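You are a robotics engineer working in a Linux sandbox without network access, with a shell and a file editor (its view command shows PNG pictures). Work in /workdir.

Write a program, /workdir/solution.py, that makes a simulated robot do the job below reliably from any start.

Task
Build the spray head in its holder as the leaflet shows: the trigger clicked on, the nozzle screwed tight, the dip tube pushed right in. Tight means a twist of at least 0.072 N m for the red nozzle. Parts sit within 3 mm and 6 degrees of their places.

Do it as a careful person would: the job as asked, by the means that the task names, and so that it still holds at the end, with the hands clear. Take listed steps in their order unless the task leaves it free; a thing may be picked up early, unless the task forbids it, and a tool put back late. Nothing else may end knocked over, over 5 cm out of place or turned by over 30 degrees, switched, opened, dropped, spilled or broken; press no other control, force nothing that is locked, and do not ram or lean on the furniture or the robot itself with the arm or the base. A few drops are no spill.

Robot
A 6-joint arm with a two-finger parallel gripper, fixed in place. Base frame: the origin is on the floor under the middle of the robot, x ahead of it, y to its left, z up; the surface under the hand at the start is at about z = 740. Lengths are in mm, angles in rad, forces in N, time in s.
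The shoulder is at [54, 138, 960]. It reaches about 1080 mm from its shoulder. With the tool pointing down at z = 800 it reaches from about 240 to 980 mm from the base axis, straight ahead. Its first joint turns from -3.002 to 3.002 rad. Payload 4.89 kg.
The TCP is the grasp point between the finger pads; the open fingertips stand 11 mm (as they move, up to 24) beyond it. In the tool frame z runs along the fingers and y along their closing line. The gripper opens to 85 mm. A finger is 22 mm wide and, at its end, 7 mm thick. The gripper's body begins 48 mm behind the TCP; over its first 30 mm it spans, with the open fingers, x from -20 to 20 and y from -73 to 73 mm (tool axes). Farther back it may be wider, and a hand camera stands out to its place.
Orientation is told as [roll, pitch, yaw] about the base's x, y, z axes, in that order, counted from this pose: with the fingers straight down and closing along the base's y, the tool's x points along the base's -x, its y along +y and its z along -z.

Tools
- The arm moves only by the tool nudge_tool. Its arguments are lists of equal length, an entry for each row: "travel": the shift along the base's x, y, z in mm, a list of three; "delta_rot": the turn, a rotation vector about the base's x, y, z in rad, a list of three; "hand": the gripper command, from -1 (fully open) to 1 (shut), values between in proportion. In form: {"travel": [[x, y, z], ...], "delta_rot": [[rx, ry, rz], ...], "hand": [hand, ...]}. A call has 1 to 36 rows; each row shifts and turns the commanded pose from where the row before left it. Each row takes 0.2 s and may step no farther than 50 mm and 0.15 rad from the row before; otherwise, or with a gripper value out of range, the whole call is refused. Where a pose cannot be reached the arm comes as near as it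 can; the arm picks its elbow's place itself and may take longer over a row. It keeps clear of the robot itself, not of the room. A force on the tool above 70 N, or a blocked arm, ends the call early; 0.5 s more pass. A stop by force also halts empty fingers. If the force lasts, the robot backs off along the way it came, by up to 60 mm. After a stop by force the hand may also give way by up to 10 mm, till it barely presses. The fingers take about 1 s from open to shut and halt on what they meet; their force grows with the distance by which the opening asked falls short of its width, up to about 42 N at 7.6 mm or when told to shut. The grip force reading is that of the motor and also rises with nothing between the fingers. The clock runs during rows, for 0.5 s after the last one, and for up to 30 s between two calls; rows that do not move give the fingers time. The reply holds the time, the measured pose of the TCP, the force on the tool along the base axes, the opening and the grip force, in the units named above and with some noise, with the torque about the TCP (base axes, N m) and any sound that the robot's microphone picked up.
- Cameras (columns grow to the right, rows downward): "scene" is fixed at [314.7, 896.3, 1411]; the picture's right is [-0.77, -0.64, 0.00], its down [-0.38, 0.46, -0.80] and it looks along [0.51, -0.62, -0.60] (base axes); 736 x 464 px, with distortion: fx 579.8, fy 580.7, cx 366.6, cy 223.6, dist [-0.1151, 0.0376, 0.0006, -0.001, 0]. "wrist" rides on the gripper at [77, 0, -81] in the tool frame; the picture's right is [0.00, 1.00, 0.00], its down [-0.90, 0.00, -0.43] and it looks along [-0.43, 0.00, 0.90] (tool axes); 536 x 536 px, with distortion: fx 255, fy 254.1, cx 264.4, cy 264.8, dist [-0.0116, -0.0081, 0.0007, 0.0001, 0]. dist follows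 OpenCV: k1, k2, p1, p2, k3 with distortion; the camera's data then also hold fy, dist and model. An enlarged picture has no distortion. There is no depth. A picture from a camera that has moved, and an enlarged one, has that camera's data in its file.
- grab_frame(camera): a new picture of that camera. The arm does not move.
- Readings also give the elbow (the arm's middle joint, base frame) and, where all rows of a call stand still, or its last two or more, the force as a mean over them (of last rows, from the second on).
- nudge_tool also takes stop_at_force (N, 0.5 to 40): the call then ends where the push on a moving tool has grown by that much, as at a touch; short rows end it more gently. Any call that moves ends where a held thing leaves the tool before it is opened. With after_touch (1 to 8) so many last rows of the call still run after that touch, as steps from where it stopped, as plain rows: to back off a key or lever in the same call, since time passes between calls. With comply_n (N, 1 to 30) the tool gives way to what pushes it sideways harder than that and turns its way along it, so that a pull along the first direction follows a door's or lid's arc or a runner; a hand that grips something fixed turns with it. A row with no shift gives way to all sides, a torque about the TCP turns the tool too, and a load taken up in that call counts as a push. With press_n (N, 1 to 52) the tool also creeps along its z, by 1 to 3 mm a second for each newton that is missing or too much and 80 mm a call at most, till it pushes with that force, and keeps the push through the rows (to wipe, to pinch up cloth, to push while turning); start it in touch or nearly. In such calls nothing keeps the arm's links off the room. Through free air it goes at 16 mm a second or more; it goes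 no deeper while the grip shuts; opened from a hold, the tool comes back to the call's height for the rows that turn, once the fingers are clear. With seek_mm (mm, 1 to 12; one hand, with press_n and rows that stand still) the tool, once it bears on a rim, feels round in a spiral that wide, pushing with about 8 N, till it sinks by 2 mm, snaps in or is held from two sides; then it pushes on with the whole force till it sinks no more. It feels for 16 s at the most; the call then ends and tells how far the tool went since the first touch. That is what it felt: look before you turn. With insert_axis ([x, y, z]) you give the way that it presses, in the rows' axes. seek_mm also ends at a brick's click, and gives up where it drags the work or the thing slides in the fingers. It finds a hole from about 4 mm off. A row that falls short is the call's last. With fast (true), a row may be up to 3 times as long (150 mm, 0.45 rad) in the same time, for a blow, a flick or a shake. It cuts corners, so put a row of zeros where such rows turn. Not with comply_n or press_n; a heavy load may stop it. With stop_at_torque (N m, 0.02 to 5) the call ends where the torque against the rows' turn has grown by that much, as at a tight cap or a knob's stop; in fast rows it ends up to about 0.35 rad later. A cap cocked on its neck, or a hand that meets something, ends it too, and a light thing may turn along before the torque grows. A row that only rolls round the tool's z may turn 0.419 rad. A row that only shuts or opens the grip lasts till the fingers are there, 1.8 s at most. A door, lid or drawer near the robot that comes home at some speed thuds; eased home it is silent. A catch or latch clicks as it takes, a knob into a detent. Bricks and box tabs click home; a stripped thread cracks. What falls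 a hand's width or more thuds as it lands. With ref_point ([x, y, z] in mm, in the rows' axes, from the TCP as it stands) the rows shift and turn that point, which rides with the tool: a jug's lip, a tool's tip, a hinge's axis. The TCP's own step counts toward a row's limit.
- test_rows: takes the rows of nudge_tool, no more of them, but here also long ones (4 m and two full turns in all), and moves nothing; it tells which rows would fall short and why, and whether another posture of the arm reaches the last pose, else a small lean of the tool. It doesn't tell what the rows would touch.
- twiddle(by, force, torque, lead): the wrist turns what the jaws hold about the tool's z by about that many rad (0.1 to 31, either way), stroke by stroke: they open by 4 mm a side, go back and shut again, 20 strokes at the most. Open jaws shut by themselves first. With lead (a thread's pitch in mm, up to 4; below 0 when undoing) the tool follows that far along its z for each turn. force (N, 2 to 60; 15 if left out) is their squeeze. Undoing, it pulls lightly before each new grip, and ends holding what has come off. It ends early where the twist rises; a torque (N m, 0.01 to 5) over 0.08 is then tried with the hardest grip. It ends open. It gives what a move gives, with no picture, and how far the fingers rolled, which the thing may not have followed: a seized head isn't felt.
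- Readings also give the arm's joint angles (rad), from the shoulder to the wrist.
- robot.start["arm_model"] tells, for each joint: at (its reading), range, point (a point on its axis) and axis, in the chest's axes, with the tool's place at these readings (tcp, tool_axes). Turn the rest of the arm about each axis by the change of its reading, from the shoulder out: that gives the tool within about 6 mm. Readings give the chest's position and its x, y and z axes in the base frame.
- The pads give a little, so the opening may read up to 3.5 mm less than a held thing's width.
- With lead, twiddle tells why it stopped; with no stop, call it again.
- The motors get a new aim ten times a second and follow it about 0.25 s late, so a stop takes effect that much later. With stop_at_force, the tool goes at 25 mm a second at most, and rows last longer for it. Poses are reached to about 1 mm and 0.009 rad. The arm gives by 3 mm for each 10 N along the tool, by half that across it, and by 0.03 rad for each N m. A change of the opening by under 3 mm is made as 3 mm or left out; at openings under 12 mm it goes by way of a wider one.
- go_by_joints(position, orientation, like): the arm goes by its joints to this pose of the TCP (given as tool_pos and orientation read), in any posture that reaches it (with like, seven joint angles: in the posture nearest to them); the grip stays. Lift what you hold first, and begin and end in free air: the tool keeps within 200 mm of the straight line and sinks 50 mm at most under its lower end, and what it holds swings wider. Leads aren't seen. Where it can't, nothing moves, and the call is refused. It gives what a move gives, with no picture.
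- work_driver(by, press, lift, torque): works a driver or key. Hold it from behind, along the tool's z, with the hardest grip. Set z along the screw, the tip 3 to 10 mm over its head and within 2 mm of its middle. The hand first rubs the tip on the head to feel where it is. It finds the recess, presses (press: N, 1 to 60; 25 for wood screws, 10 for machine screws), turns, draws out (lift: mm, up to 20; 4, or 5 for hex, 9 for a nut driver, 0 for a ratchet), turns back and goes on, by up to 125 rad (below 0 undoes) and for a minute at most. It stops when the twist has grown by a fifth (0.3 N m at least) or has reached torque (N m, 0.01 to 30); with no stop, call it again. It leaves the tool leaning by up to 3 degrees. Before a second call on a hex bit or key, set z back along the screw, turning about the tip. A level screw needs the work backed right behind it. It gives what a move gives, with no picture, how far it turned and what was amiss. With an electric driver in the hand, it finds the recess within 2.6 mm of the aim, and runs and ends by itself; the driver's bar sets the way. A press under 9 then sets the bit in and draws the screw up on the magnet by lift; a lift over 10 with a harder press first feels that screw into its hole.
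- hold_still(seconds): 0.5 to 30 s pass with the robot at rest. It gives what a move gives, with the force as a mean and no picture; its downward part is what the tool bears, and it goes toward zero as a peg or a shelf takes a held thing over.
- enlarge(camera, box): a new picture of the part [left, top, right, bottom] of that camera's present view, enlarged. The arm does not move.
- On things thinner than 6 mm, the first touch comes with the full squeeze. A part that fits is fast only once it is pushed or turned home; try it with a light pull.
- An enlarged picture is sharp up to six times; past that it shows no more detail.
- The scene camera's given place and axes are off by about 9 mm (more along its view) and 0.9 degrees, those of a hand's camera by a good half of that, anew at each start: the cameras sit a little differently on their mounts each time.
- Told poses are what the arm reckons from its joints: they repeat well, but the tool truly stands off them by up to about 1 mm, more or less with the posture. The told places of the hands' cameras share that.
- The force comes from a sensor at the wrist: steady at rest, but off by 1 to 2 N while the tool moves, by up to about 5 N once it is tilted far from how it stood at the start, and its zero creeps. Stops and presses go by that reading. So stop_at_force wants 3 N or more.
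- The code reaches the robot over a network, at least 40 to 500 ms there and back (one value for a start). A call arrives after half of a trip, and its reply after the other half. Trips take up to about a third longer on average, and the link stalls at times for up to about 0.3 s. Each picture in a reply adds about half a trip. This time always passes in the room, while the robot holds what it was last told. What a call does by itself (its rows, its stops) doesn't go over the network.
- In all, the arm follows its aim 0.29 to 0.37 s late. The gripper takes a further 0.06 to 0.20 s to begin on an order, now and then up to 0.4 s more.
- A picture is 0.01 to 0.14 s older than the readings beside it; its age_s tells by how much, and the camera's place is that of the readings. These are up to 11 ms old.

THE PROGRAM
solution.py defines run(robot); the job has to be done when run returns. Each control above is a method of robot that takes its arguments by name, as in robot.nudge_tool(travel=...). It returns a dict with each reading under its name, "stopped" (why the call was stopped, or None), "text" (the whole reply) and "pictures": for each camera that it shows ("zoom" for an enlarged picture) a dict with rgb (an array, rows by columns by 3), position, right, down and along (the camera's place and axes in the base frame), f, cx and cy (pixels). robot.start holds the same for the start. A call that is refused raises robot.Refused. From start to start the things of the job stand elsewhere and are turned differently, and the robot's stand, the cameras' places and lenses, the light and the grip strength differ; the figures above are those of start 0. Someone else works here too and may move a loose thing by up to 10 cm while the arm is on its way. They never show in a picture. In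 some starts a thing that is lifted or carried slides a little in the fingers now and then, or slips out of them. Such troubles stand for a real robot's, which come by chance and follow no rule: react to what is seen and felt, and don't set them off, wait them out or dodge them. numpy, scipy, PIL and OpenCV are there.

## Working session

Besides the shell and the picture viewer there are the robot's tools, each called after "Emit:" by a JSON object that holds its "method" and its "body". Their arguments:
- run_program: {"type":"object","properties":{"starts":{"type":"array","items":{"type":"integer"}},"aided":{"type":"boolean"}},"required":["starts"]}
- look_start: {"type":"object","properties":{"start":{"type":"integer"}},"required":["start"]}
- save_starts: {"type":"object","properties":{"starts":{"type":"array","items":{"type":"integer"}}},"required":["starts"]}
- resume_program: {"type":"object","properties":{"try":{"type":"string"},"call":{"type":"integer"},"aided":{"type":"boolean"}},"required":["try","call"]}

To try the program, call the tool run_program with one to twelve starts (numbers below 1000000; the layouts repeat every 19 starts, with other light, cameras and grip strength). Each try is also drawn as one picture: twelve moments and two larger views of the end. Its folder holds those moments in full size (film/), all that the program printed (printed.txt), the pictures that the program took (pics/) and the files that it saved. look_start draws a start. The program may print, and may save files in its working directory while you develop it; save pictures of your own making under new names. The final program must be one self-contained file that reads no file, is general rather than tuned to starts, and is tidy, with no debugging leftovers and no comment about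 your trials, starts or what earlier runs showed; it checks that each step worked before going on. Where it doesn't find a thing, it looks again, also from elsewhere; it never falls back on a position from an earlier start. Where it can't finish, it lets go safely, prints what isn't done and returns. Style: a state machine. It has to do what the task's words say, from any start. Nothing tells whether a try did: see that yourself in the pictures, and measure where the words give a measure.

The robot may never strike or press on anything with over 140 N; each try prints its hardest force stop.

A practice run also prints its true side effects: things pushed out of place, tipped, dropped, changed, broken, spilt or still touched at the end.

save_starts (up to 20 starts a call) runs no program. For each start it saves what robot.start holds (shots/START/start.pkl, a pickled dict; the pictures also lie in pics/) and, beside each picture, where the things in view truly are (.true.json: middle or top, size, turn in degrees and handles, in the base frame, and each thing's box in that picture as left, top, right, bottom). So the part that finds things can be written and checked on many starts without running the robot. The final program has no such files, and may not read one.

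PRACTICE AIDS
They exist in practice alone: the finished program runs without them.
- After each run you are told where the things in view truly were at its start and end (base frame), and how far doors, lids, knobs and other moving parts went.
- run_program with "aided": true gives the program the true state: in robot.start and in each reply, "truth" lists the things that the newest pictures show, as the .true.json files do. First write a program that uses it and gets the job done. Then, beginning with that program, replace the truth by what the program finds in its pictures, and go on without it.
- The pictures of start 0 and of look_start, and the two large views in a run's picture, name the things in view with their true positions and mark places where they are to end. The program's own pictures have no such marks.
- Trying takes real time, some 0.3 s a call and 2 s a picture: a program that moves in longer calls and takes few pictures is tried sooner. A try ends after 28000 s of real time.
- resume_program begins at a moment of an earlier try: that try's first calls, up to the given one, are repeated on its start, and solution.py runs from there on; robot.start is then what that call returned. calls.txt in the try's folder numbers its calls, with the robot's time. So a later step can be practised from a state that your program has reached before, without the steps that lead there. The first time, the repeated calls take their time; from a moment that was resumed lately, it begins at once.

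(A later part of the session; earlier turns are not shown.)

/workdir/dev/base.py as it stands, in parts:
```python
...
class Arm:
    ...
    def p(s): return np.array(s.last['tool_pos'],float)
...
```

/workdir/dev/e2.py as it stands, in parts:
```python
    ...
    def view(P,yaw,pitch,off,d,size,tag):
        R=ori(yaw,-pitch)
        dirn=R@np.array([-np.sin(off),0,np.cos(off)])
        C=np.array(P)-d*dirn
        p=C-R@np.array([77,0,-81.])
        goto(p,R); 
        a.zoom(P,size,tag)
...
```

```bash
cd /workdir; cat > dev/cal0.py <<'E'
import pickle,numpy as np,cv2,itertools
from scipy.spatial.transform import Rotation as Rot
from scipy.optimize import least_squares
np.set_printoptions(suppress=True,linewidth=200)
L=pickle.load(open('runs/004_start6/log.pkl','rb'))
MODE=0
def camof(l):
    pic=l['pic']
    if MODE==1: return l['p']+l['R']@np.array([77.3,0,-80.8]),l['R']@np.array([[0,1,0],[-.9028,0,-.4301],[-.4301,0,.9028]]).T
    A=np.array([pic['right'],pic['down'],pic['along']]).T
    u,s,vt=np.linalg.svd(A); return np.array(pic['position'],float),u@vt
V=[l for l in L if l['tag']=='cal' or l['tag'].startswith('finger 85')]
sift=cv2.SIFT_create(contrastThreshold=0.02,enable_precise_upscale=True)
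F=[sift.detectAndCompute(cv2.cvtColor(l['pic']['rgb'],cv2.COLOR_RGB2GRAY),None) for l in V]
def rays(l,uv,x):
    C,A=camof(l); p=l['pic']
    d=np.c_[(uv[:,0]-p['cx'])/p['f'],(uv[:,1]-p['cy'])/p['f'],np.ones(len(uv))]
    d/=np.linalg.norm(d,axis=1)[:,None]
    return C+A@x[:3],d@(A@Rot.from_rotvec(x[3:6]).as_matrix()).T
M=[]
for i,j in itertools.combinations(range(len(V)),2):
    if np.linalg.norm(V[i]['p']-V[j]['p'])<5: continue
    m=cv2.BFMatcher().knnMatch(F[i][1],F[j][1],k=2)
    m=[a for a,b in m if a.distance<0.7*b.distance]
    if len(m)<5: continue
    M.append((i,j,np.array([F[i][0][a.queryIdx].pt for a in m]),np.array([F[j][0][a.trainIdx].pt for a in m])))
def res(x):
    r=[]
    for i,j,a,b in M:
        C1,d1=rays(V[i],a,x);C2,d2=rays(V[j],b,x)
        t=(C2-C1)/np.linalg.norm(C2-C1)
        e=np.cross(d1,d2)@t
        r.append(300*e/np.sqrt((np.cross(d1,t)**2).sum(1)+(np.cross(d2,t)**2).sum(1)))
    return np.concatenate(r)
for MODE in (0,1):
  x=np.zeros(6)
  for sc in (5,2,1,.5,.3):
    s=least_squares(res,x,loss='cauchy',f_scale=sc,x_scale=[1,1,1,.003,.003,.003]); x=s.x
    r=res(x); print(x.round(4),len(r),np.median(abs(r)))
  k=0
  for i,j,a,b in M:
    print(i,j,np.median(r[k:k+len(a)]).round(2),end=' | ');k+=len(a)
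  print()
E
python3 dev/cal0.py
```

```text
[ 2.1585 -0.3541  4.7423 -0.0025  0.0069  0.0057] 3079 0.4380411364747755
[ 2.778  -1.5124 13.5804  0.0008  0.0028  0.0123] 3079 0.3855448940987457
[ 2.8146 -1.4955 13.9095  0.0011  0.0029  0.0117] 3079 0.38621307455109183
[ 2.8131 -1.4154 13.7795  0.0013  0.003   0.0112] 3079 0.390049839445581
[ 2.8114 -1.4646 14.1025  0.0014  0.0031  0.0109] 3079 0.3922798855531544
0 1 0.03 | 0 2 0.0 | 0 3 0.12 | 0 4 0.05 | 0 5 0.11 | 0 6 -0.1 | 0 7 -0.1 | 0 8 -0.13 | 0 9 0.14 | 0 10 58.22 | 0 11 -40.49 | 1 2 0.05 | 1 3 0.1 | 1 4 -0.01 | 1 5 0.0 | 1 6 -0.13 | 1 7 0.04 | 1 8 0.09 | 1 9 0.13 | 1 10 52.21 | 1 11 -21.68 | 2 3 -0.17 | 2 4 -0.07 | 2 5 -0.46 | 2 6 0.11 | 2 7 -0.02 | 2 8 0.08 | 2 9 -0.12 | 2 10 84.31 | 2 11 -56.49 | 3 4 -0.14 | 3 5 -0.04 | 3 6 0.02 | 3 7 -0.12 | 3 8 0.04 | 3 9 0.03 | 3 10 39.03 | 3 11 -2.93 | 4 5 -0.1 | 4 6 -0.05 | 4 7 -0.07 | 4 8 0.12 | 4 9 -0.05 | 4 10 96.56 | 4 11 -18.09 | 5 6 -0.24 | 5 7 -0.25 | 5 8 -6.89 | 5 9 -0.02 | 5 10 122.42 | 5 11 0.76 | 6 7 0.28 | 6 8 0.21 | 6 9 0.06 | 6 10 30.42 | 6 11 -87.65 | 7 8 0.19 | 7 9 0.33 | 7 10 74.0 | 7 11 -81.92 | 8 9 0.43 | 8 10 32.11 | 8 11 -106.51 | 
[ 2.0427  2.6733 -6.5374 -0.0039  0.0081  0.0057] 3079 0.49932599659978083
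[ 2.6857  1.3051  3.4784 -0.0005  0.0039  0.0125] 3079 0.4508430061677551
[ 2.7142  1.306   3.8646 -0.0003  0.004   0.0119] 3079 0.45114481385624733
[ 2.7254  1.3703  3.7235 -0.0003  0.0041  0.0113] 3079 0.45214787103464066
[ 2.7629  1.3022  4.1042 -0.0003  0.0041  0.0109] 3079 0.4558391285201858
0 1 0.32 | 0 2 -0.24 | 0 3 -0.03 | 0 4 -0.23 | 0 5 -0.05 | 0 6 0.05 | 0 7 0.16 | 0 8 -0.01 | 0 9 0.33 | 0 10 58.39 | 0 11 -40.51 | 1 2 0.14 | 1 3 0.06 | 1 4 0.17 | 1 5 0.17 | 1 6 -0.08 | 1 7 0.38 | 1 8 0.02 | 1 9 0.0 | 1 10 52.04 | 1 11 -21.88 | 2 3 -0.11 | 2 4 -0.16 | 2 5 -0.34 | 2 6 -0.13 | 2 7 -0.24 | 2 8 -0.09 | 2 9 -0.14 | 2 10 84.31 | 2 11 -56.7 | 3 4 0.09 | 3 5 0.06 | 3 6 -0.13 | 3 7 0.09 | 3 8 -0.07 | 3 9 -0.04 | 3 10 38.97 | 3 11 -3.04 | 4 5 0.03 | 4 6 -0.2 | 4 7 -0.08 | 4 8 0.02 | 4 9 0.08 | 4 10 96.62 | 4 11 -18.05 | 5 6 -0.29 | 5 7 -0.13 | 5 8 -6.9 | 5 9 -0.01 | 5 10 122.45 | 5 11 0.82 | 6 7 0.32 | 6 8 0.1 | 6 9 0.1 | 6 10 30.32 | 6 11 -87.64 | 7 8 0.13 | 7 9 0.52 | 7 10 74.17 | 7 11 -81.87 | 8 9 0.34 | 8 10 31.88 | 8 11 -106.68 | 
```

```bash
cd /workdir; python3 - <<'E'
import pickle
L=pickle.load(open('runs/004_start6/log.pkl','rb'))
for i in [0,1,9,10,11,12,32,44,45]:
    print(L[i]['box'],{k:v for k,v in L[i]['pic'].items() if k!='rgb'},L[i]['pic']['rgb'].shape)
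E
```

```text
[104, 42, 422, 360] {'position': array([ 634. ,  301. , 1073.5]), 'right': array([-1.e-04,  1.e+00,  4.e-04]), 'down': array([ 9.037e-01, -1.000e-04,  4.283e-01]), 'along': array([ 4.283e-01,  4.000e-04, -9.037e-01]), 'f': 418.0, 'cx': 270.5, 'cy': 377.7, 'age_s': 0.037} (536, 536, 3)
[105, 41, 424, 360] {'position': array([ 512.6,  299.6, 1021.6]), 'right': array([-1.5e-03,  1.0e+00,  9.0e-04]), 'down': array([6.636e-01, 4.000e-04, 7.481e-01]), 'along': array([ 0.7481,  0.0017, -0.6636]), 'f': 416.4, 'cx': 267.8, 'cy': 378.1, 'age_s': 0.029} (536, 536, 3)
[105, 41, 423, 359] {'position': array([440.1, 300. , 955. ]), 'right': array([-9.0e-04,  1.0e+00,  4.7e-03]), 'down': array([ 0.4112, -0.004 ,  0.9116]), 'along': array([ 0.9116,  0.0028, -0.4112]), 'f': 417.7, 'cx': 268.7, 'cy': 379.4, 'age_s': 0.026} (536, 536, 3)
[98, 272, 216, 389] {'position': array([440.1, 300. , 955.1]), 'right': array([-0.0015,  1.    ,  0.0047]), 'down': array([ 0.4114, -0.0037,  0.9115]), 'along': array([ 0.9115,  0.0034, -0.4114]), 'f': 1140.2, 'cx': 752.3, 'cy': -29.8, 'age_s': 0.042} (536, 536, 3)
[312, 272, 430, 389] {'position': array([440.1, 300. , 955.1]), 'right': array([-0.0016,  1.    ,  0.0048]), 'down': array([ 0.4115, -0.0037,  0.9115]), 'along': array([ 0.9115,  0.0034, -0.4114]), 'f': 1141.1, 'cx': -213.1, 'cy': -29.8, 'age_s': 0.025} (536, 536, 3)
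[123, 272, 240, 389] {'position': array([440.1, 300. , 955.1]), 'right': array([-0.0016,  1.    ,  0.0047]), 'down': array([ 0.4115, -0.0037,  0.9115]), 'along': array([ 0.9115,  0.0034, -0.4114]), 'f': 1154.8, 'cx': 646.1, 'cy': -32.8, 'age_s': 0.028} (536, 536, 3)
[187, 67, 341, 221] {'position': array([637.1, 611.1, 959.5]), 'right': array([ 0.9999, -0.0155,  0.0052]), 'down': array([-0.0163, -0.9023,  0.4309]), 'along': array([-0.002 , -0.431 , -0.9024]), 'f': 868.8, 'cx': 269.4, 'cy': 685.9, 'age_s': 0.02} (536, 536, 3)
[220, 100, 308, 188] {'position': array([671.7,  70.1, 899.1]), 'right': array([ 0.9316,  0.3635, -0.0035]), 'down': array([ 0.3302, -0.8423,  0.426 ]), 'along': array([ 0.1519, -0.398 , -0.9047]), 'f': 1525.9, 'cx': 270.3, 'cy': 997.8, 'age_s': 0.029} (536, 536, 3)
[220, 221, 308, 309] {'position': array([622.6, 194.9, 865.2]), 'right': array([0.9315, 0.3638, 0.0025]), 'down': array([ 0.2239, -0.5785,  0.7844]), 'along': array([ 0.2868, -0.7301, -0.6204]), 'f': 1545.9, 'cx': 270.3, 'cy': 266.8, 'age_s': 0.034} (536, 536, 3)
```

```bash
cd /workdir; python3 - <<'E'
import pickle,cv2,numpy as np
L=pickle.load(open('runs/004_start6/log.pkl','rb'))
sift=cv2.SIFT_create(contrastThreshold=0.02,enable_precise_upscale=True)
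def F(i): return sift.detectAndCompute(cv2.cvtColor(L[i]['pic']['rgb'],cv2.COLOR_RGB2GRAY),None)
for i,j in [(9,10),(9,11),(10,12),(1,10)]:
    a,b=F(i),F(j)
    m=[x for x,y in cv2.BFMatcher().knnMatch(a[1],b[1],k=2) if x.distance<0.7*y.distance]
    p=np.array([a[0][x.queryIdx].pt for x in m]);q=np.array([b[0][x.trainIdx].pt for x in m])
    n=lambda p,P:(p-[P['cx'],P['cy']])/P['f']
    d=n(p,L[i]['pic'])-n(q,L[j]['pic'])
    print(i,j,len(m),np.median(d,0)*1000); print((d[:12]*1000).round(1).tolist())
E
```

```text
9 10 59 [ 0.34075971 -0.65392789]
[[0.2, -1.2], [5.2, -726.9], [-0.8, 1.7], [-257.7, 89.8], [-0.1, -0.6], [-0.1, -0.6], [-0.7, 0.6], [-0.3, -0.1], [-5.8, -30.9], [2.5, -3.3], [2.5, -3.3], [0.4, -0.4]]
9 11 46 [-0.76149358 -1.21318823]
[[-932.8, -749.6], [-930.2, -533.8], [-918.0, -393.9], [-918.0, -393.9], [-712.4, -206.5], [-712.4, -206.5], [-746.3, 34.8], [-644.2, -374.4], [-306.7, -52.5], [-154.7, -441.0], [-92.8, -154.8], [0.0, -0.7]]
10 12 126 [ 0.04366041 -0.05248463]
[[-153.5, 51.7], [-123.3, 30.8], [-146.1, 48.7], [-144.2, 47.7], [-225.8, 8.3], [-0.0, 0.1], [0.3, -0.0], [0.1, 0.0], [0.1, -0.2], [0.1, -0.2], [0.0, -0.2], [-0.1, -0.4]]
1 10 48 [249.92378318  66.74740313]
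[[-48.9, 83.8], [-47.0, 81.6], [-47.0, 81.6], [-40.1, -72.8], [-40.1, -72.8], [-29.7, 85.6], [-29.6, 84.7], [-27.4, 83.7], [-25.7, 83.8], [-24.6, 84.4], [-31.4, 103.2], [-30.2, 100.0]]
```

```bash
cd /workdir; cat > dev/fit0.py <<'E'
import pickle,numpy as np,cv2,itertools
from scipy.spatial.transform import Rotation as Rot
from scipy.spatial import ConvexHull
from scipy.optimize import least_squares
np.set_printoptions(suppress=True,linewidth=200)
def rv(w): return Rot.from_rotvec(w).as_matrix()
def box(x0,x1,y0,y1,z0,z1,r=0):
    P=[]
    for sx,x in((-1,x0),(1,x1)):
        for sy,y in((-1,y0),(1,y1)):
            for sz,z in((-1,z0),(1,z1)):
                s=np.array([sx,sy,sz]);c=np.array([x,y,z],float)
                if r==0: P.append(c); continue
                for d in [(1,0,0),(0,1,0),(0,0,1),(1,1,0),(1,0,1),(0,1,1)]:
                    d=np.array(d)/np.linalg.norm(d); P.append(c-s*r+s*d*r)
    return np.array(P)
def lathe(prof,at=(0,0,0),axis='z',n=48):
    a=np.arange(n)*2*np.pi/n
    P=np.concatenate([np.c_[r*np.cos(a),r*np.sin(a),np.full(n,z)] for r,z in prof])
    if axis=='x': P=P[:,[2,0,1]]
    return P+at
def ring(r,z,at=(0,0,0),axis='z'): return ('ring',lathe([(r,z)],at,axis),np.array([0,0,1.]) if axis=='z' else np.array([1.,0,0]))
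def prism(xz,hw): return np.array([[x,y,z] for x,z in xz for y in(-hw,hw)],float)
def verts(parts): return np.concatenate([p[1] if isinstance(p,tuple) else p for p in parts])
class Model:
    def __init__(s,parts):
        s.V=verts(parts);E=[];N1=[];N2=[];s.planes=[];o=0
        for p in parts:
            if isinstance(p,tuple):
                n=len(p[1])
                for i in range(n): E.append((o+i,o+(i+1)%n));N1.append(p[2]);N2.append(p[2])
                o+=n;continue
            h=ConvexHull(p);eq=h.equations
            for f,(sx,nb) in enumerate(zip(h.simplices,h.neighbors)):
                for k in range(3):
                    g=nb[k]
                    if g>f and eq[f,:3]@eq[g,:3]<0.99999:
                        E.append((o+sx[(k+1)%3],o+sx[(k+2)%3]));N1.append(eq[f,:3]);N2.append(eq[g,:3])
            s.planes.append(np.unique(eq.round(4),axis=0));o+=len(p)
        s.E=np.array(E);s.N1=np.array(N1);s.N2=np.array(N2)
        d=(s.N1*s.N2).sum(1);s.sharp=(d<np.cos(np.radians(38)))|(d>0.999999)
    def samples(s,c,step):
        a=s.V[s.E[:,0]];b=s.V[s.E[:,1]]
        f1=((c-a)*s.N1).sum(1)>0;f2=((c-a)*s.N2).sum(1)>0
        idx=np.nonzero((f1!=f2)|(f1&f2&s.sharp))[0]
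        v=c-a[idx];v/=np.linalg.norm(v,axis=1)[:,None]
        ln=np.linalg.norm(np.cross(b[idx]-a[idx],v),axis=1);cum=np.r_[0,np.cumsum(ln)]
        u=np.arange(step/2,cum[-1],step);k=np.searchsorted(cum,u)-1
        t=(u-cum[k])/ln[k];e=idx[k]
        P=a[e]+(b[e]-a[e])*t[:,None];D=c-P;vis=np.ones(len(P),bool)
        for pl in s.planes:
            num=-(P@pl[:,:3].T+pl[:,3]+0.12);den=D@pl[:,:3].T
            with np.errstate(divide='ignore',invalid='ignore'): q=num/den
            t0=np.where(den<0,q,0).max(1);t1=np.where(den>0,q,1).min(1)
            vis&=~(np.maximum(t0,0)<t1)
        return e[vis],t[vis],(f1!=f2)[e[vis]]
class View:
    def __init__(s,l):
        p=l['pic'];A=np.array([p['right'],p['down'],p['along']]).T
        u,_,vt=np.linalg.svd(A);s.A0=u@vt;s.C0=np.array(p['position'],float)
        s.f=p['f'];s.c=np.array([p['cx'],p['cy']]);s.rgb=p['rgb'];s.l=l
        s.img=cv2.GaussianBlur(np.sqrt(p['rgb'].astype(np.float32)+4),(0,0),0.8)
    def cam(s,cal): return s.C0+s.A0@cal[:3],s.A0@rv(cal[3:6])
    def proj(s,P,cal):
        C,A=s.cam(cal);q=(P-C)@A;return s.c+s.f*q[:,:2]/q[:,2:]
    def ray(s,uv,cal):
        C,A=s.cam(cal);d=A@np.r_[(np.array(uv)-s.c)/s.f,1];return C,d/np.linalg.norm(d)
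def measure(view,uv,nrm,L):
    s=np.arange(-L-1,L+1.01,0.5)
    tan=nrm[:,::-1]*[1,-1];G=0
    for o in(-1.5,0,1.5):
        X=(uv[:,None]+o*tan[:,None]+s[None,:,None]*nrm[:,None]).astype(np.float32)
        G=G+cv2.remap(view.img,X[...,0],X[...,1],cv2.INTER_CUBIC,borderMode=cv2.BORDER_REPLICATE)/3
    g=np.linalg.norm(G[:,2:]-G[:,:-2],axis=2);s=s[1:-1]
    pk=(g[:,1:-1]>=g[:,:-2])&(g[:,1:-1]>g[:,2:])
    sc=np.where(pk,np.minimum(g[:,1:-1],1.0)*np.exp(-0.5*(s[1:-1]/(L*0.6))**2),0)
    k=sc.argmax(1)+1;i=np.arange(len(k))
    a,b,c=g[i,k-1],g[i,k],g[i,k+1]
    off=s[k]+0.25*(a-c)/np.minimum(a-2*b+c,-1e-6)
    return off,np.clip((b-0.08)/0.4,0,1)*pk.any(1)
def posemat(x): return rv([0,0,x[3]])@rv([0,x[4],0])@rv([x[5],0,0]),x[:3]
def fit(objs,cal,freecal=False,Ls=(14,10,6,4,3,3),viewfree=0):
    """objs: dict(fn,shape(dict),free(list),pose(6),posefree(list),views)"""
    for L in Ls:
        data=[]
        for o in objs:
            m=Model(o['fn'](**o['shape']));R,t=posemat(o['pose'])
            for v in o['views']:
                C,_=v.cam(cal);e,u,sil=m.samples(R.T@(C-t),4*np.linalg.norm(C-t)/v.f)
                a=m.V[m.E[e,0]];b=m.V[m.E[e,1]];P=a+(b-a)*u[:,None]
                uv=v.proj(P@R.T+t,cal);d=v.proj((P+(b-a)*0.01)@R.T+t,cal)-uv
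                n=d[:,::-1]*[1,-1]/np.linalg.norm(d,axis=1)[:,None]
                ok=(uv>3).all(1)&(uv<532).all(1)
                off,w=measure(v,uv[ok],n[ok],L)
                data.append((o,v,m.E[e[ok]],u[ok],n[ok],((uv[ok]*n[ok]).sum(1)+off),w))
        def unpack(x):
            k=6 if freecal else 0;c=x[:6] if freecal else cal
            for o in objs:
                for i in o['posefree']: o['pose'][i]=x[k];k+=1
                for nme in o['free']: o['shape'][nme]=x[k];k+=1
            return c
        x0=list(cal) if freecal else [];xs=[1,1,1,.005,.005,.005] if freecal else []
        for o in objs:
            x0+=[o['pose'][i] for i in o['posefree']]+[o['shape'][n] for n in o['free']]
            xs+=[1 if i<3 else .01 for i in o['posefree']]+[1]*len(o['free'])
        x0=np.array(x0,float);xs=np.array(xs)
        def res(x):
            c=unpack(x);r=[]
            for o in objs:
                R,t=posemat(o['pose']);o['W']=verts(o['fn'](**o['shape']))@R.T+t
            for o,v,E,u,n,tg,w in data:
                P=o['W'][E[:,0]]*(1-u[:,None])+o['W'][E[:,1]]*u[:,None]
                r.append(((v.proj(P,c)*n).sum(1)-tg)*np.sqrt(w))
            return np.concatenate(r+[(x-x0)/xs*0.5])
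        s=least_squares(res,x0,loss='cauchy',f_scale=max(0.7,L/5),x_scale=xs,max_nfev=8)
        cal=np.array(unpack(s.x));r=res(s.x)
    print('median',np.median(abs(r)).round(3),'cal',cal.round(4))
    for o in objs: print(o['fn'].__name__,np.round(o['pose'][:3],2),np.degrees(o['pose'][3:]).round(2),{k:round(float(v),2) for k,v in o['shape'].items()})
    return cal
def overlay(o,cal,out,cols=3,k=1.2,views=None):
    m=Model(o['fn'](**o['shape']));R,t=posemat(o['pose']);ims=[]
    for v in views or o['views']:
        C,_=v.cam(cal);e,u,sil=m.samples(R.T@(C-t),5*np.linalg.norm(C-t)/v.f)
        a=m.V[m.E[e,0]];b=m.V[m.E[e,1]];uv=v.proj((a+(b-a)*u[:,None])@R.T+t,cal)
        im=cv2.resize(v.rgb,None,fx=k,fy=k,interpolation=cv2.INTER_CUBIC)
        for p in (uv+.5)*k-.5: cv2.circle(im,tuple((p*8).astype(int)),7,(255,255,0),-1,cv2.LINE_AA,3)
        ims.append(im)
    while len(ims)%cols: ims.append(ims[0]*0)
    cv2.imwrite(out,np.vstack([np.hstack(ims[i:i+cols]) for i in range(0,len(ims),cols)])[...,::-1])
def tri(obs,cal):
    M=np.zeros((3,3));b=np.zeros(3)
    for v,uv in obs:
        C,d=v.ray(uv,cal);Q=np.eye(3)-np.outer(d,d);M+=Q;b+=Q@C
    return np.linalg.solve(M,b)
E
cat > dev/m1.py <<'E'
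import sys;sys.path.insert(0,'dev')
from fit0 import *
L=pickle.load(open('runs/004_start6/log.pkl','rb'))
V=[View(l) for l in L]
cal=np.array([2.8,-1.4,5,0.001,0.003,0.011])
k=536/300
# nozzle hole
def hole(v,uv):
    g=v.rgb[...,0].astype(float);x,y=int(uv[0]),int(uv[1]);w=g[y-14:y+15,x-14:x+15];w=np.clip(np.median(w)*0.75-w,0,None)
    Y,X=np.mgrid[y-14:y+15,x-14:x+15];return np.array([(w*X).sum(),(w*Y).sum()])/w.sum()
obs=[(V[44+i],hole(V[44+i],np.array(p)*k)) for i,p in enumerate([(126,118),(134,206),(122,120),(132,210),(123,114),(133,206)])]
def res(x): return np.concatenate([(v.proj(x[None,6:],x[:6])[0]-uv)*v.f**-1*150 for v,uv in obs]+[(x[3:6]-cal[3:])*300])
s=least_squares(res,np.r_[cal,672,70,771]);print(s.x.round(4),s.fun.round(2))
cal=s.x[:6]
k=536/480
def T(*a): return tri([(V[i],np.array(p)*k) for i,p in a],cal)
for nme,a in dict(barrel=[(32,(389,217)),(33,(381,380)),(34,(217,388)),(36,(48,210)),(37,(77,414))],cyl=[(32,(226,220)),(33,(230,268)),(34,(218,222)),(36,(216,215)),(37,(220,278))]).items(): print(nme,T(*a).round(1))
E
python3 dev/m1.py
```

```text
[  2.4827   0.0965   9.6901   0.001    0.0032   0.0107 671.5053  70.1887 771.8431] [-0.   -0.01  0.1  -0.13 -0.24 -0.01  0.13  0.08 -0.04  0.03  0.18  0.04  0.    0.06 -0.09]
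barrel [663.  609.7 822.2]
cyl [638.8 610.2 793.8]
```

```bash
cd /workdir; cat > dev/m2.py <<'E'
import sys;sys.path.insert(0,'dev')
from fit0 import *
L=pickle.load(open('runs/004_start6/log.pkl','rb'))
V=[View(l) for l in L]
cal=np.array([2.48,0.1,9.7,0.001,0.0032,0.0107])
def body(br,bz,bi,bc,cx,cr,cz,ci,cc,x0,x1,hw,h,tx0,tx1,th,kx0,kx1,kr,kz):
    return [lathe([(br,th-1),(br,bz)]),ring(bi,bz),ring(bc,bz-(bi-bc)),lathe([(cr,h-1),(cr,cz)],(cx,0,0)),ring(ci,cz,(cx,0,0)),ring(cc,cz-(ci-cc),(cx,0,0)),
     box(x0,x1,-hw,hw,0,h,2),box(tx0,tx1,-hw,hw,h-4,th,2),lathe([(kr,kx0),(kr,kx1)],(0,0,kz),'x')]
B=dict(fn=body,shape=dict(br=7.5,bz=72,bi=5,bc=4.2,cx=24,cr=10.3,cz=44,ci=8.5,cc=7.7,x0=-12,x1=41,hw=11,h=22,tx0=-10,tx1=9,th=47,kx0=42,kx1=64,kr=16,kz=16),free=[],pose=np.array([663,609.7,750,np.radians(179),0,0]),posefree=[0,1,2,3],views=V[32:38])
cal=fit([B],cal,Ls=(10,6))
B['free']=[k for k in B['shape'] if k!='bz']
cal=fit([B],cal,Ls=(14,14,10,10,6,4,3))
overlay(B,cal,'/tmp/a.png')
E
python3 dev/m2.py
```

```text
median 1.684 cal [2.48   0.1    9.7    0.001  0.0032 0.0107]
body [662.69 609.58 750.5 ] [179.29   0.     0.  ] {'br': 7.5, 'bz': 72.0, 'bi': 5.0, 'bc': 4.2, 'cx': 24.0, 'cr': 10.3, 'cz': 44.0, 'ci': 8.5, 'cc': 7.7, 'x0': -12.0, 'x1': 41.0, 'hw': 11.0, 'h': 22.0, 'tx0': -10.0, 'tx1': 9.0, 'th': 47.0, 'kx0': 42.0, 'kx1': 64.0, 'kr': 16.0, 'kz': 16.0}
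median 0.508 cal [2.48   0.1    9.7    0.001  0.0032 0.0107]
body [662.92 609.73 750.79] [178.83   0.     0.  ] {'br': 7.56, 'bz': 72.0, 'bi': 5.27, 'bc': 4.2, 'cx': 24.11, 'cr': 10.93, 'cz': 43.12, 'ci': 7.95, 'cc': 7.7, 'x0': -14.27, 'x1': 41.62, 'hw': 11.93, 'h': 22.79, 'tx0': -10.22, 'tx1': 8.96, 'th': 49.05, 'kx0': 42.23, 'kx1': 64.53, 'kr': 16.6, 'kz': 15.53}
```

View /tmp/a.png

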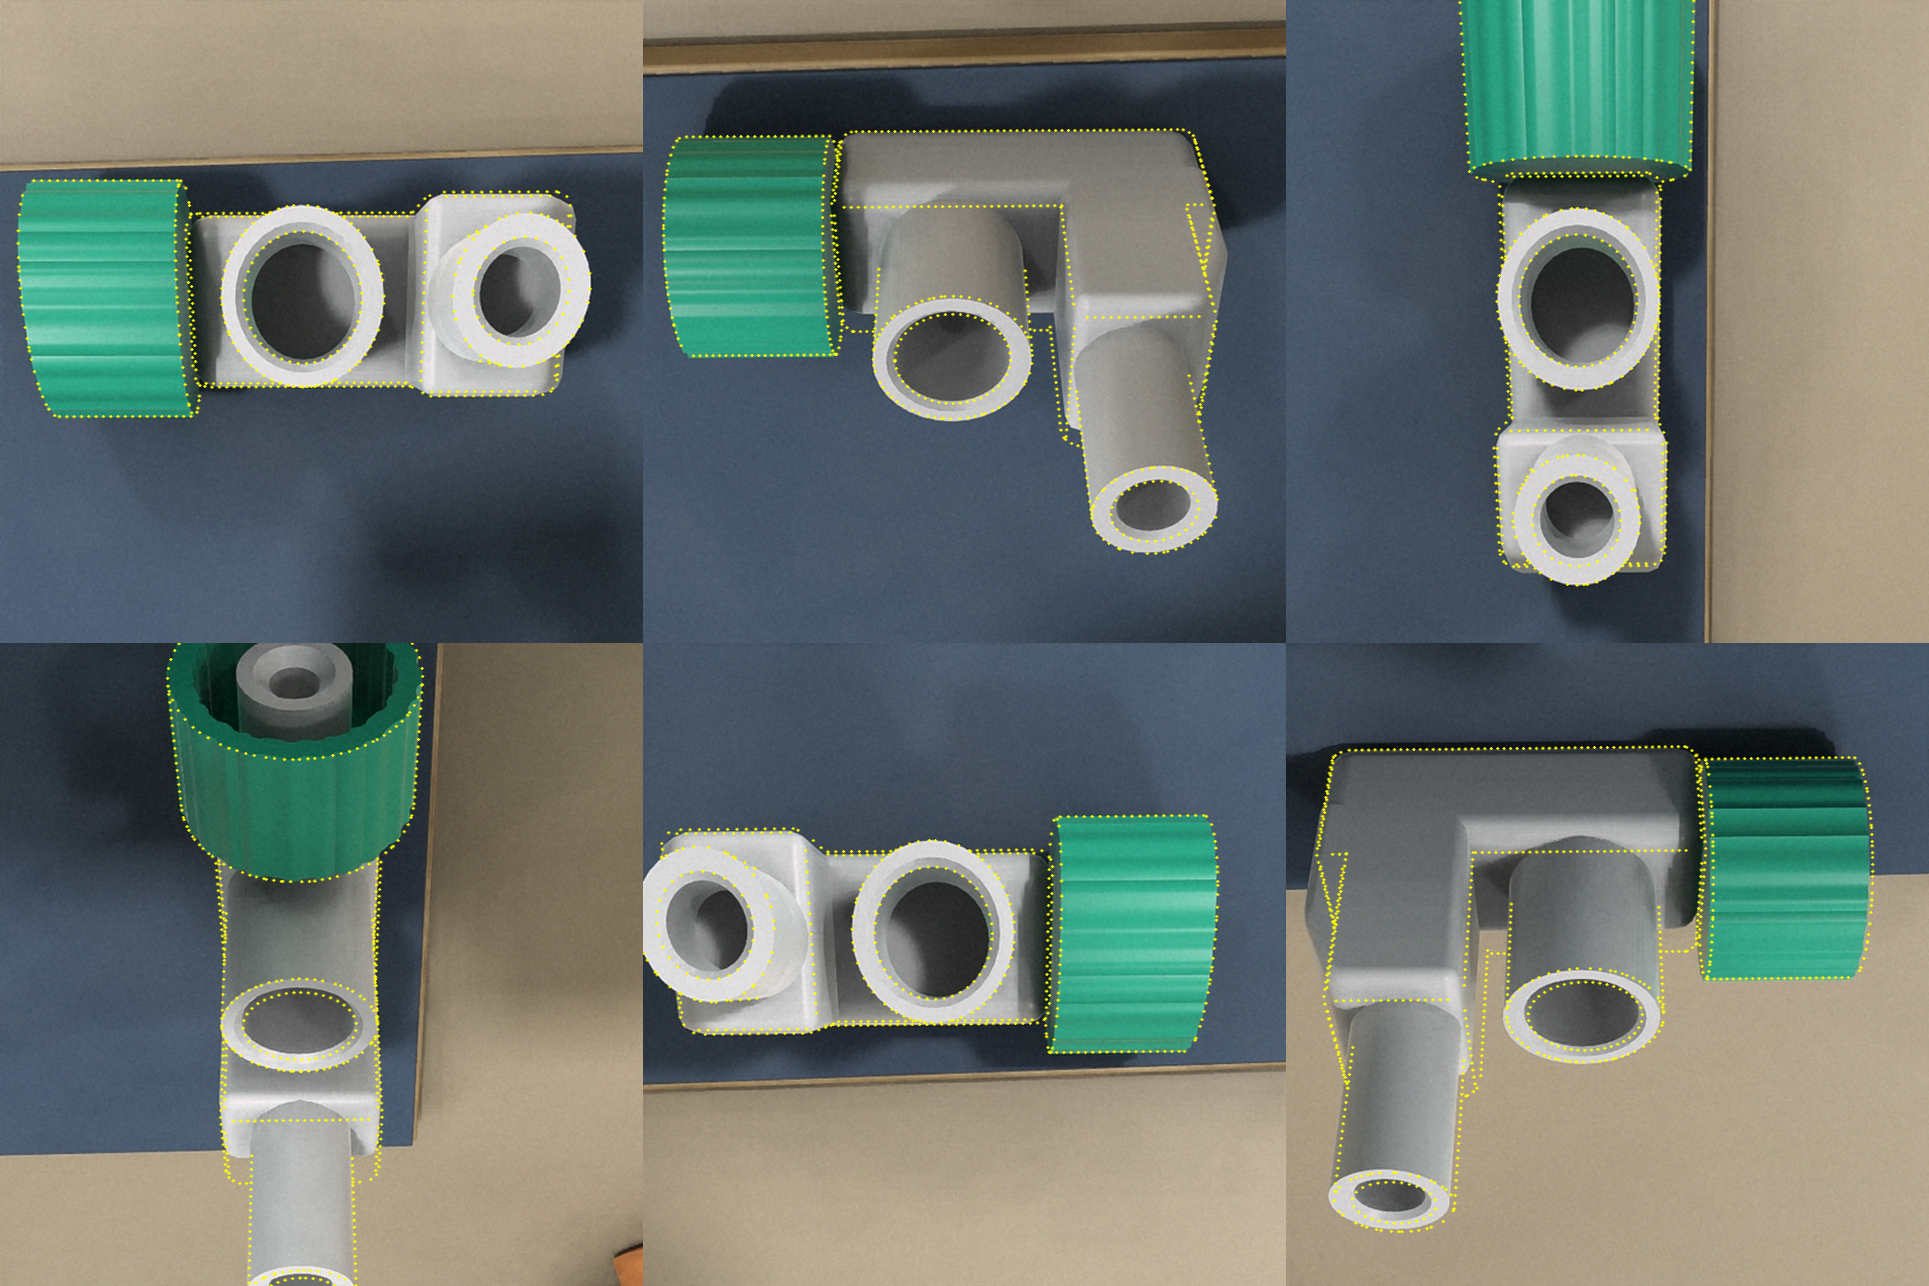

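```bash
cd /workdir; cat > dev/m3.py <<'E'
import sys;sys.path.insert(0,'dev')
from fit0 import *
L=pickle.load(open('runs/004_start6/log.pkl','rb'))
V=[View(l) for l in L]
cal=np.array([2.48,0.1,9.7,0.001,0.0032,0.0107])
k=536/480
def T(*a): return tri([(V[i],np.array(p)*k) for i,p in a],cal)
R=rv([0,0,np.radians(81)])@rv([0,np.radians(21),0]);t=np.array([529,554,757])
# trigger points: 39 looks from the blade tip? give (view,(x,y))
P=dict(tipA=[(40,(455,181)),(41,(462,222)),(42,(186,451)),(43,(190,371))],tipB=[(40,(447,269)),(41,(452,270)),(42,(258,451)),(43,(259,371))],
 k2A=[(40,(363,181)),(41,(370,213)),(42,(184,367))],k2B=[(40,(359,267)),(41,(363,262)),(42,(260,367))],
 k1A=[(40,(263,179)),(41,(269,224)),(42,(181,266))],k1B=[(40,(263,267)),(41,(264,273)),(42,(261,266))],
 rootA=[(40,(119,176)),(41,(131,264)),(42,(174,102))],rootB=[(40,(129,269)),(41,(136,312)),(42,(263,102))],
 wallA=[(40,(114,146)),(41,(122,254)),(42,(149,98))],wallB=[(40,(121,293)),(41,(131,325)),(42,(288,98))])
for n,a in P.items(): print(n,((T(*a)-t)@R).round(1))
R=rv([0,0,np.radians(36)]);t=np.array([634,350,749])
P=dict(railend=[(20,(257,152)),(21,(257,221)),(22,(165,262))],railend2=[(20,(255,297)),(21,(255,300)),(22,(292,262))],
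 back=[(20,(20,134)),(21,(17,214))],back2=[(20,(39,306)),(21,(45,305))],side=[(20,(305,127)),(21,(308,208))],side2=[(20,(299,317)),(21,(299,309))],
 end=[(20,(413,113)),(21,(416,205))],endi=[(20,(407,185)),(21,(410,238))],end2=[(20,(392,324)),(21,(393,313))],end2i=[(20,(398,264)),(21,(398,283))],
 ped=[(20,(15,101)),(21,(4,155))],ped2=[(20,(410,101)),(21,(423,153))],
 g1=[(26,(278,157)),(27,(275,294))],g2=[(26,(326,157)),(27,(321,294))],g3=[(26,(275,287)),(27,(273,352))],g4=[(26,(320,287)),(27,(315,352))],g5=[(26,(279,180)),(27,(277,305))],
 plate=[(26,(417,42)),(27,(433,75))],plate2=[(26,(389,381)),(27,(385,285))])
for n,a in P.items(): print(n,((T(*a)-t)@R).round(1))
E
python3 dev/m3.py
```

```text
tipA [41.7 -1.6 13.6]
tipB [36.3  2.3 19.5]
k2A [27.2  0.6  4.4]
k2B [22.1  0.6 13.5]
k1A [8.8 0.9 0.1]
k1B [4.7 0.8 9.2]
rootA [-17.8   1.   -0.6]
rootB [-19.8   0.8   8.6]
wallA [-18.6   1.7  -0.8]
wallB [-21.7   1.   12.1]
railend [-43.    2.7  28.6]
railend2 [-43.7   1.8  48.5]
back [-95.3  19.6  34.2]
back2 [-96.2 -15.7  34. ]
side [-32.6  20.3  34.2]
side2 [-32.7 -18.9  34. ]
end [-9.7 22.3 35.5]
endi [-8.9  9.1 33.8]
end2 [ -9.2 -20.7  34.2]
end2i [-9.5 -7.2 34.6]
ped [-98.2  27.4  24. ]
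ped2 [-7.5 26.6 24.2]
g1 [70.2 12.3 45.9]
g2 [79.8 12.2 46. ]
g3 [ 70.2 -11.6  45.8]
g4 [ 80.  -11.7  45.9]
g5 [70.6  8.3 46. ]
plate [104.7  39.5   8.1]
plate2 [105.4 -39.2   7.7]
```

```bash
cd /workdir; cat > dev/m3.py <<'E'
import sys;sys.path.insert(0,'dev')
from fit0 import *
L=pickle.load(open('runs/004_start6/log.pkl','rb'))
V=[View(l) for l in L]
cal=np.array([2.48,0.1,9.7,0.001,0.0032,0.0107])
k=536/480
def T(*a): return tri([(V[i],np.array(p)*k) for i,p in a],cal)
R=rv([0,0,np.radians(81)])@rv([0,np.radians(21),0]);t=np.array([529,554,757])
P=dict(tipA=[(40,(455,181)),(41,(462,222)),(42,(258,451)),(43,(259,371))],tipB=[(40,(447,269)),(41,(452,270)),(42,(186,451)),(43,(190,371))],
 k2A=[(40,(363,181)),(41,(370,213)),(42,(260,367))],k2B=[(40,(359,267)),(41,(363,262)),(42,(184,367))],
 k1A=[(40,(263,179)),(41,(269,224)),(42,(261,266))],k1B=[(40,(263,267)),(41,(264,273)),(42,(181,266))],
 rootA=[(40,(119,176)),(41,(131,264)),(42,(263,102))],rootB=[(40,(129,269)),(41,(136,312)),(42,(174,102))],
 wallA=[(40,(114,146)),(41,(122,254)),(42,(288,98))],wallB=[(40,(121,293)),(41,(131,325)),(42,(149,98))],
 forkB=[(40,(2,283)),(41,(20,335)),(43,(157,78))],forkB2=[(38,(174,452)),(39,(179,412))], forkA2=[(38,(276,452)),(39,(277,412))], wlow=[(41,(101,181)),(39,(283,292))])
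for n,a in P.items(): print(n,((T(*a)-t)@R).round(1))
E
python3 dev/m3.py
```

```text
tipA [39.4  7.5 16.2]
tipB [39.6 -7.1 16. ]
k2A [25.2  7.7  8.1]
k2B [25.2 -7.   8. ]
k1A [7.3 7.9 3.8]
k1B [ 7.  -6.7  3.6]
rootA [-18.6   7.9   3. ]
rootB [-18.5  -6.6   3.1]
wallA [-19.5  12.    3.7]
wallB [-19.7 -10.5   2.8]
forkB [-40.1 -10.   -8.3]
forkB2 [-40.8  10.7  -2.9]
forkA2 [-41.   -9.   -2.7]
wlow [-19.8  -7.2 -24.7]
```

```bash
cd /workdir; cat > dev/m4.py <<'E'
import sys;sys.path.insert(0,'dev')
from fit0 import *
L=pickle.load(open('runs/004_start6/log.pkl','rb'))
V=[View(l) for l in L]
cal=np.array([2.48,0.1,9.7,0.001,0.0032,0.0107])
def body(br,bz,bi,bc,cx,cr,cz,ci,cc,x0,x1,hw,h,tx0,tx1,th,kx0,kx1,kr,kz,sz):
    a=box(x0,tx1,-hw,hw,2,sz,1.5);b=box(tx0,tx1,-hw,hw,sz,th,1.5)
    return [lathe([(br,th-1),(br,bz)]),ring(bi,bz),ring(bc,bz-(bi-bc)),lathe([(cr,h-1),(cr,cz)],(cx,0,0)),ring(ci,cz,(cx,0,0)),ring(cc,cz-(ci-cc),(cx,0,0)),
     box(x0,x1,-hw,hw,0,h,2),np.r_[a,b],lathe([(kr,kx0),(kr,kx1)],(0,0,kz),'x')]
B=dict(fn=body,shape=dict(br=7.5,bz=72,bi=5.2,bc=4.2,cx=24,cr=11,cz=44,ci=8.8,cc=7.8,x0=-14,x1=42,hw=11.5,h=18,tx0=-9,tx1=8,th=46,kx0=42,kx1=64,kr=16.5,kz=16.5,sz=32),free=[],pose=np.array([662.9,609.7,749.5,np.radians(179),0,0]),posefree=[0,1,3],views=V[32:38])
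def holder(pl,pw,pt,px0,px1,pdw,pz,wz,bx1,ri,ro,rx1,sx0,ex0,si,so,ei,gx0,gx1,gw,gz,gt,gs,gi):
    r=1.0
    o=[box(-pl,pl,-pw,pw,0,pt,r),box(px0,px1,-pdw,pdw,pt-3,pz,r),box(px0,bx1,-ro,ro,pz-2,wz,r),box(gx0,gx1,-gw,gw,pt-2,gz)]
    for s in(-1,1):
        f=lambda a,b:sorted((s*a,s*b))
        o+=[box(bx1,rx1,*f(ri,ro),pz-2,wz,r),box(sx0,ex0,*f(si,so),pz-2,wz,r),box(ex0,px1,*f(ei,so),pz-2,wz,r)]
        o.append(np.array([[x,s*y,z] for x in(gx0,gx1) for y,z in[(gw,gz-1),(gw,gt),(gi,gt),(gs,gt-(gi-gs)*1.2),(gs,gz-1)]]))
    return o
H=dict(fn=holder,shape=dict(pl=105,pw=40,pt=8,px0=-99,px1=-6.5,pdw=28,pz=24,wz=34,bx1=-91,ri=12,ro=18,rx1=-43,sx0=-32.5,ex0=-12,si=17,so=22,ei=8,gx0=70,gx1=80,gw=12,gz=37,gt=46,gs=3.5,gi=8),free=[],pose=np.array([634,350,749.5,np.radians(36),0,0]),posefree=[0,1,3],views=V[20:32])
def trigger(fx,fi,fo,fz0,fz1,wt,ww,wz0,wz1,bw,z0,x1,z1,x2,z2,x3,z3,t):
    d=np.array([x3-x2,z3-z2]);n=np.array([d[1],-d[0]])/np.linalg.norm(d)*t
    return [box(fx,1,fi,fo,fz0,fz1,.7),box(fx,1,-fo,-fi,fz0,fz1,.7),box(0,wt,-ww,ww,wz0,wz1,.7),
      prism([(1,z0),(x1,z1),(x1+.4,z1-t),(1,z0-t)],bw),prism([(x1,z1),(x2,z2),(x2+1.8,z2-t+.2),(x1+.4,z1-t)],bw),prism([(x2,z2),(x3,z3),(x3+n[0],z3+n[1]),(x2+1.8,z2-t+.2)],bw)]
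R=rv([0,0,np.radians(81)])@rv([0,np.radians(21),0]);t=np.array([529,554,757])+R@[-22,0.5,-15]
T=dict(fn=trigger,shape=dict(fx=-18,fi=8,fo=11,fz0=0,fz1=13,wt=3,ww=11.5,wz0=0,wz1=19,bw=7.3,z0=18,x1=29,z1=18.7,x2=47.2,z2=23,x3=61.5,z3=31,t=6),free=[],pose=np.array([*t,np.radians(81),np.radians(21),0]),posefree=[0,1,2,3],views=V[38:44])
def nozzle(r,h,rt,hc): return [lathe([(r,0),(r,hc),(rt,h)])]
def piston(r,h,kr,kh,kc): return [lathe([(r,0),(r,h)]),lathe([(kr,h-1),(kr,kh-kc),(kr-kc,kh)])]
def pin(r,h,c,c2): return [lathe([(r-c,0),(r,c2),(r,h-c2),(r-c,h)])]
def spring(r,h): return [lathe([(r,0),(r,h)])]
def tube(r,l,fr,fl,c): return [lathe([(r,0),(r,l-fl+2)],axis='x'),lathe([(fr-c,l-fl),(fr,l-fl+2*c),(fr,l-c),(fr-c,l)],axis='x')]
mk=lambda fn,sh,p,v:dict(fn=fn,shape=sh,free=list(sh),pose=np.array([*p,749.5,0,0,0]),posefree=[0,1],views=v)
S=[mk(nozzle,dict(r=10.4,h=22,rt=9,hc=19),(671.5,70.2),V[44:50]),mk(piston,dict(r=7.5,h=18,kr=4,kh=24,kc=1),(741,159),V[50:56]),mk(pin,dict(r=3.9,h=20,c=.8,c2=1),(602,115),V[56:62]),mk(spring,dict(r=6,h=14),(610,44),V[62:68])]
R=rv([0,0,np.radians(-172)])@rv([0,np.radians(0),0])
U=dict(fn=tube,shape=dict(r=3,l=152,fr=6.5,fl=22,c=1.5),free=['r','l','fr','fl','c'],pose=np.array([*(np.array([541,182,754])+R@[-76,0,-1.5]),np.radians(-172),-0.03,0]),posefree=[0,1,2,3,4],views=V[68:74])
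O=[B,H,T,*S,U]
cal=fit([B,H,T],cal,Ls=(14,10))
B['free']=list(B['shape']);H['free']=list(H['shape']);T['free']=[k for k in T['shape'] if k not in('fz0',)]
cal=fit(O,cal,Ls=(12,10,8))
for o in O:
    if o not in (T,U) if 0 else o['fn'] not in(trigger,tube): o['pose'][2]=749
cal=fit(O,cal,freecal=True,Ls=(8,6,5,4,3))
pickle.dump(([{k:v for k,v in o.items() if k in('shape','pose')} for o in O],cal),open('/tmp/fit.pkl','wb'))
overlay(B,cal,'/tmp/a.png',k=1);overlay(H,cal,'/tmp/b.png',4,k=.9);overlay(T,cal,'/tmp/c.png',k=1)
E
time python3 dev/m4.py | tail -9
```

```text
median 0.562 cal [ 2.2298 -0.4498 11.0521  0.0018  0.0056  0.009 ]
body [662.95 609.75 749.  ] [178.86   0.     0.  ] {'br': 7.55, 'bz': 72.45, 'bi': 5.28, 'bc': 4.2, 'cx': 24.11, 'cr': 10.86, 'cz': 44.3, 'ci': 8.99, 'cc': 7.8, 'x0': -13.86, 'x1': 42.13, 'hw': 12.18, 'h': 18.2, 'tx0': -10.28, 'tx1': 8.25, 'th': 44.7, 'kx0': 42.16, 'kx1': 64.32, 'kr': 16.55, 'kz': 16.44, 'sz': 35.75}
holder [633.46 350.85 749.  ] [35.67  0.    0.  ] {'pl': 105.29, 'pw': 40.12, 'pt': 7.04, 'px0': -98.92, 'px1': -6.88, 'pdw': 26.24, 'pz': 23.14, 'wz': 33.82, 'bx1': -91.73, 'ri': 12.62, 'ro': 18.24, 'rx1': -42.95, 'sx0': -32.73, 'ex0': -12.41, 'si': 17.14, 'so': 22.18, 'ei': 8.0, 'gx0': 70.29, 'gx1': 79.99, 'gw': 12.0, 'gz': 37.58, 'gt': 45.42, 'gs': 3.55, 'gi': 8.02}
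trigger [524.45 529.93 750.37] [80.56 21.    0.  ] {'fx': -18.58, 'fi': 8.03, 'fo': 11.69, 'fz0': 0.0, 'fz1': 13.3, 'wt': 3.06, 'ww': 11.59, 'wz0': -0.05, 'wz1': 17.35, 'bw': 7.56, 'z0': 17.33, 'x1': 27.82, 'z1': 17.75, 'x2': 45.81, 'z2': 22.59, 'x3': 60.31, 'z3': 30.27, 't': 5.26}
nozzle [671.51  70.18 749.  ] [0. 0. 0.] {'r': 10.6, 'h': 21.89, 'rt': 9.1, 'hc': 19.24}
piston [739.81 159.76 749.  ] [0. 0. 0.] {'r': 7.68, 'h': 18.05, 'kr': 4.06, 'kh': 23.59, 'kc': 1.02}
pin [600.98 115.55 749.  ] [0. 0. 0.] {'r': 4.09, 'h': 20.09, 'c': 0.46, 'c2': 5.24}
spring [609.95  44.33 749.  ] [0. 0. 0.] {'r': 5.49, 'h': 13.22}
tube [614.82 193.05 751.88] [-171.87   -1.58    0.  ] {'r': 3.03, 'l': 152.94, 'fr': 6.47, 'fl': 25.29, 'c': 2.54}
real	1m23.909s
user	1m39.705s
sys	0m1.390s
```

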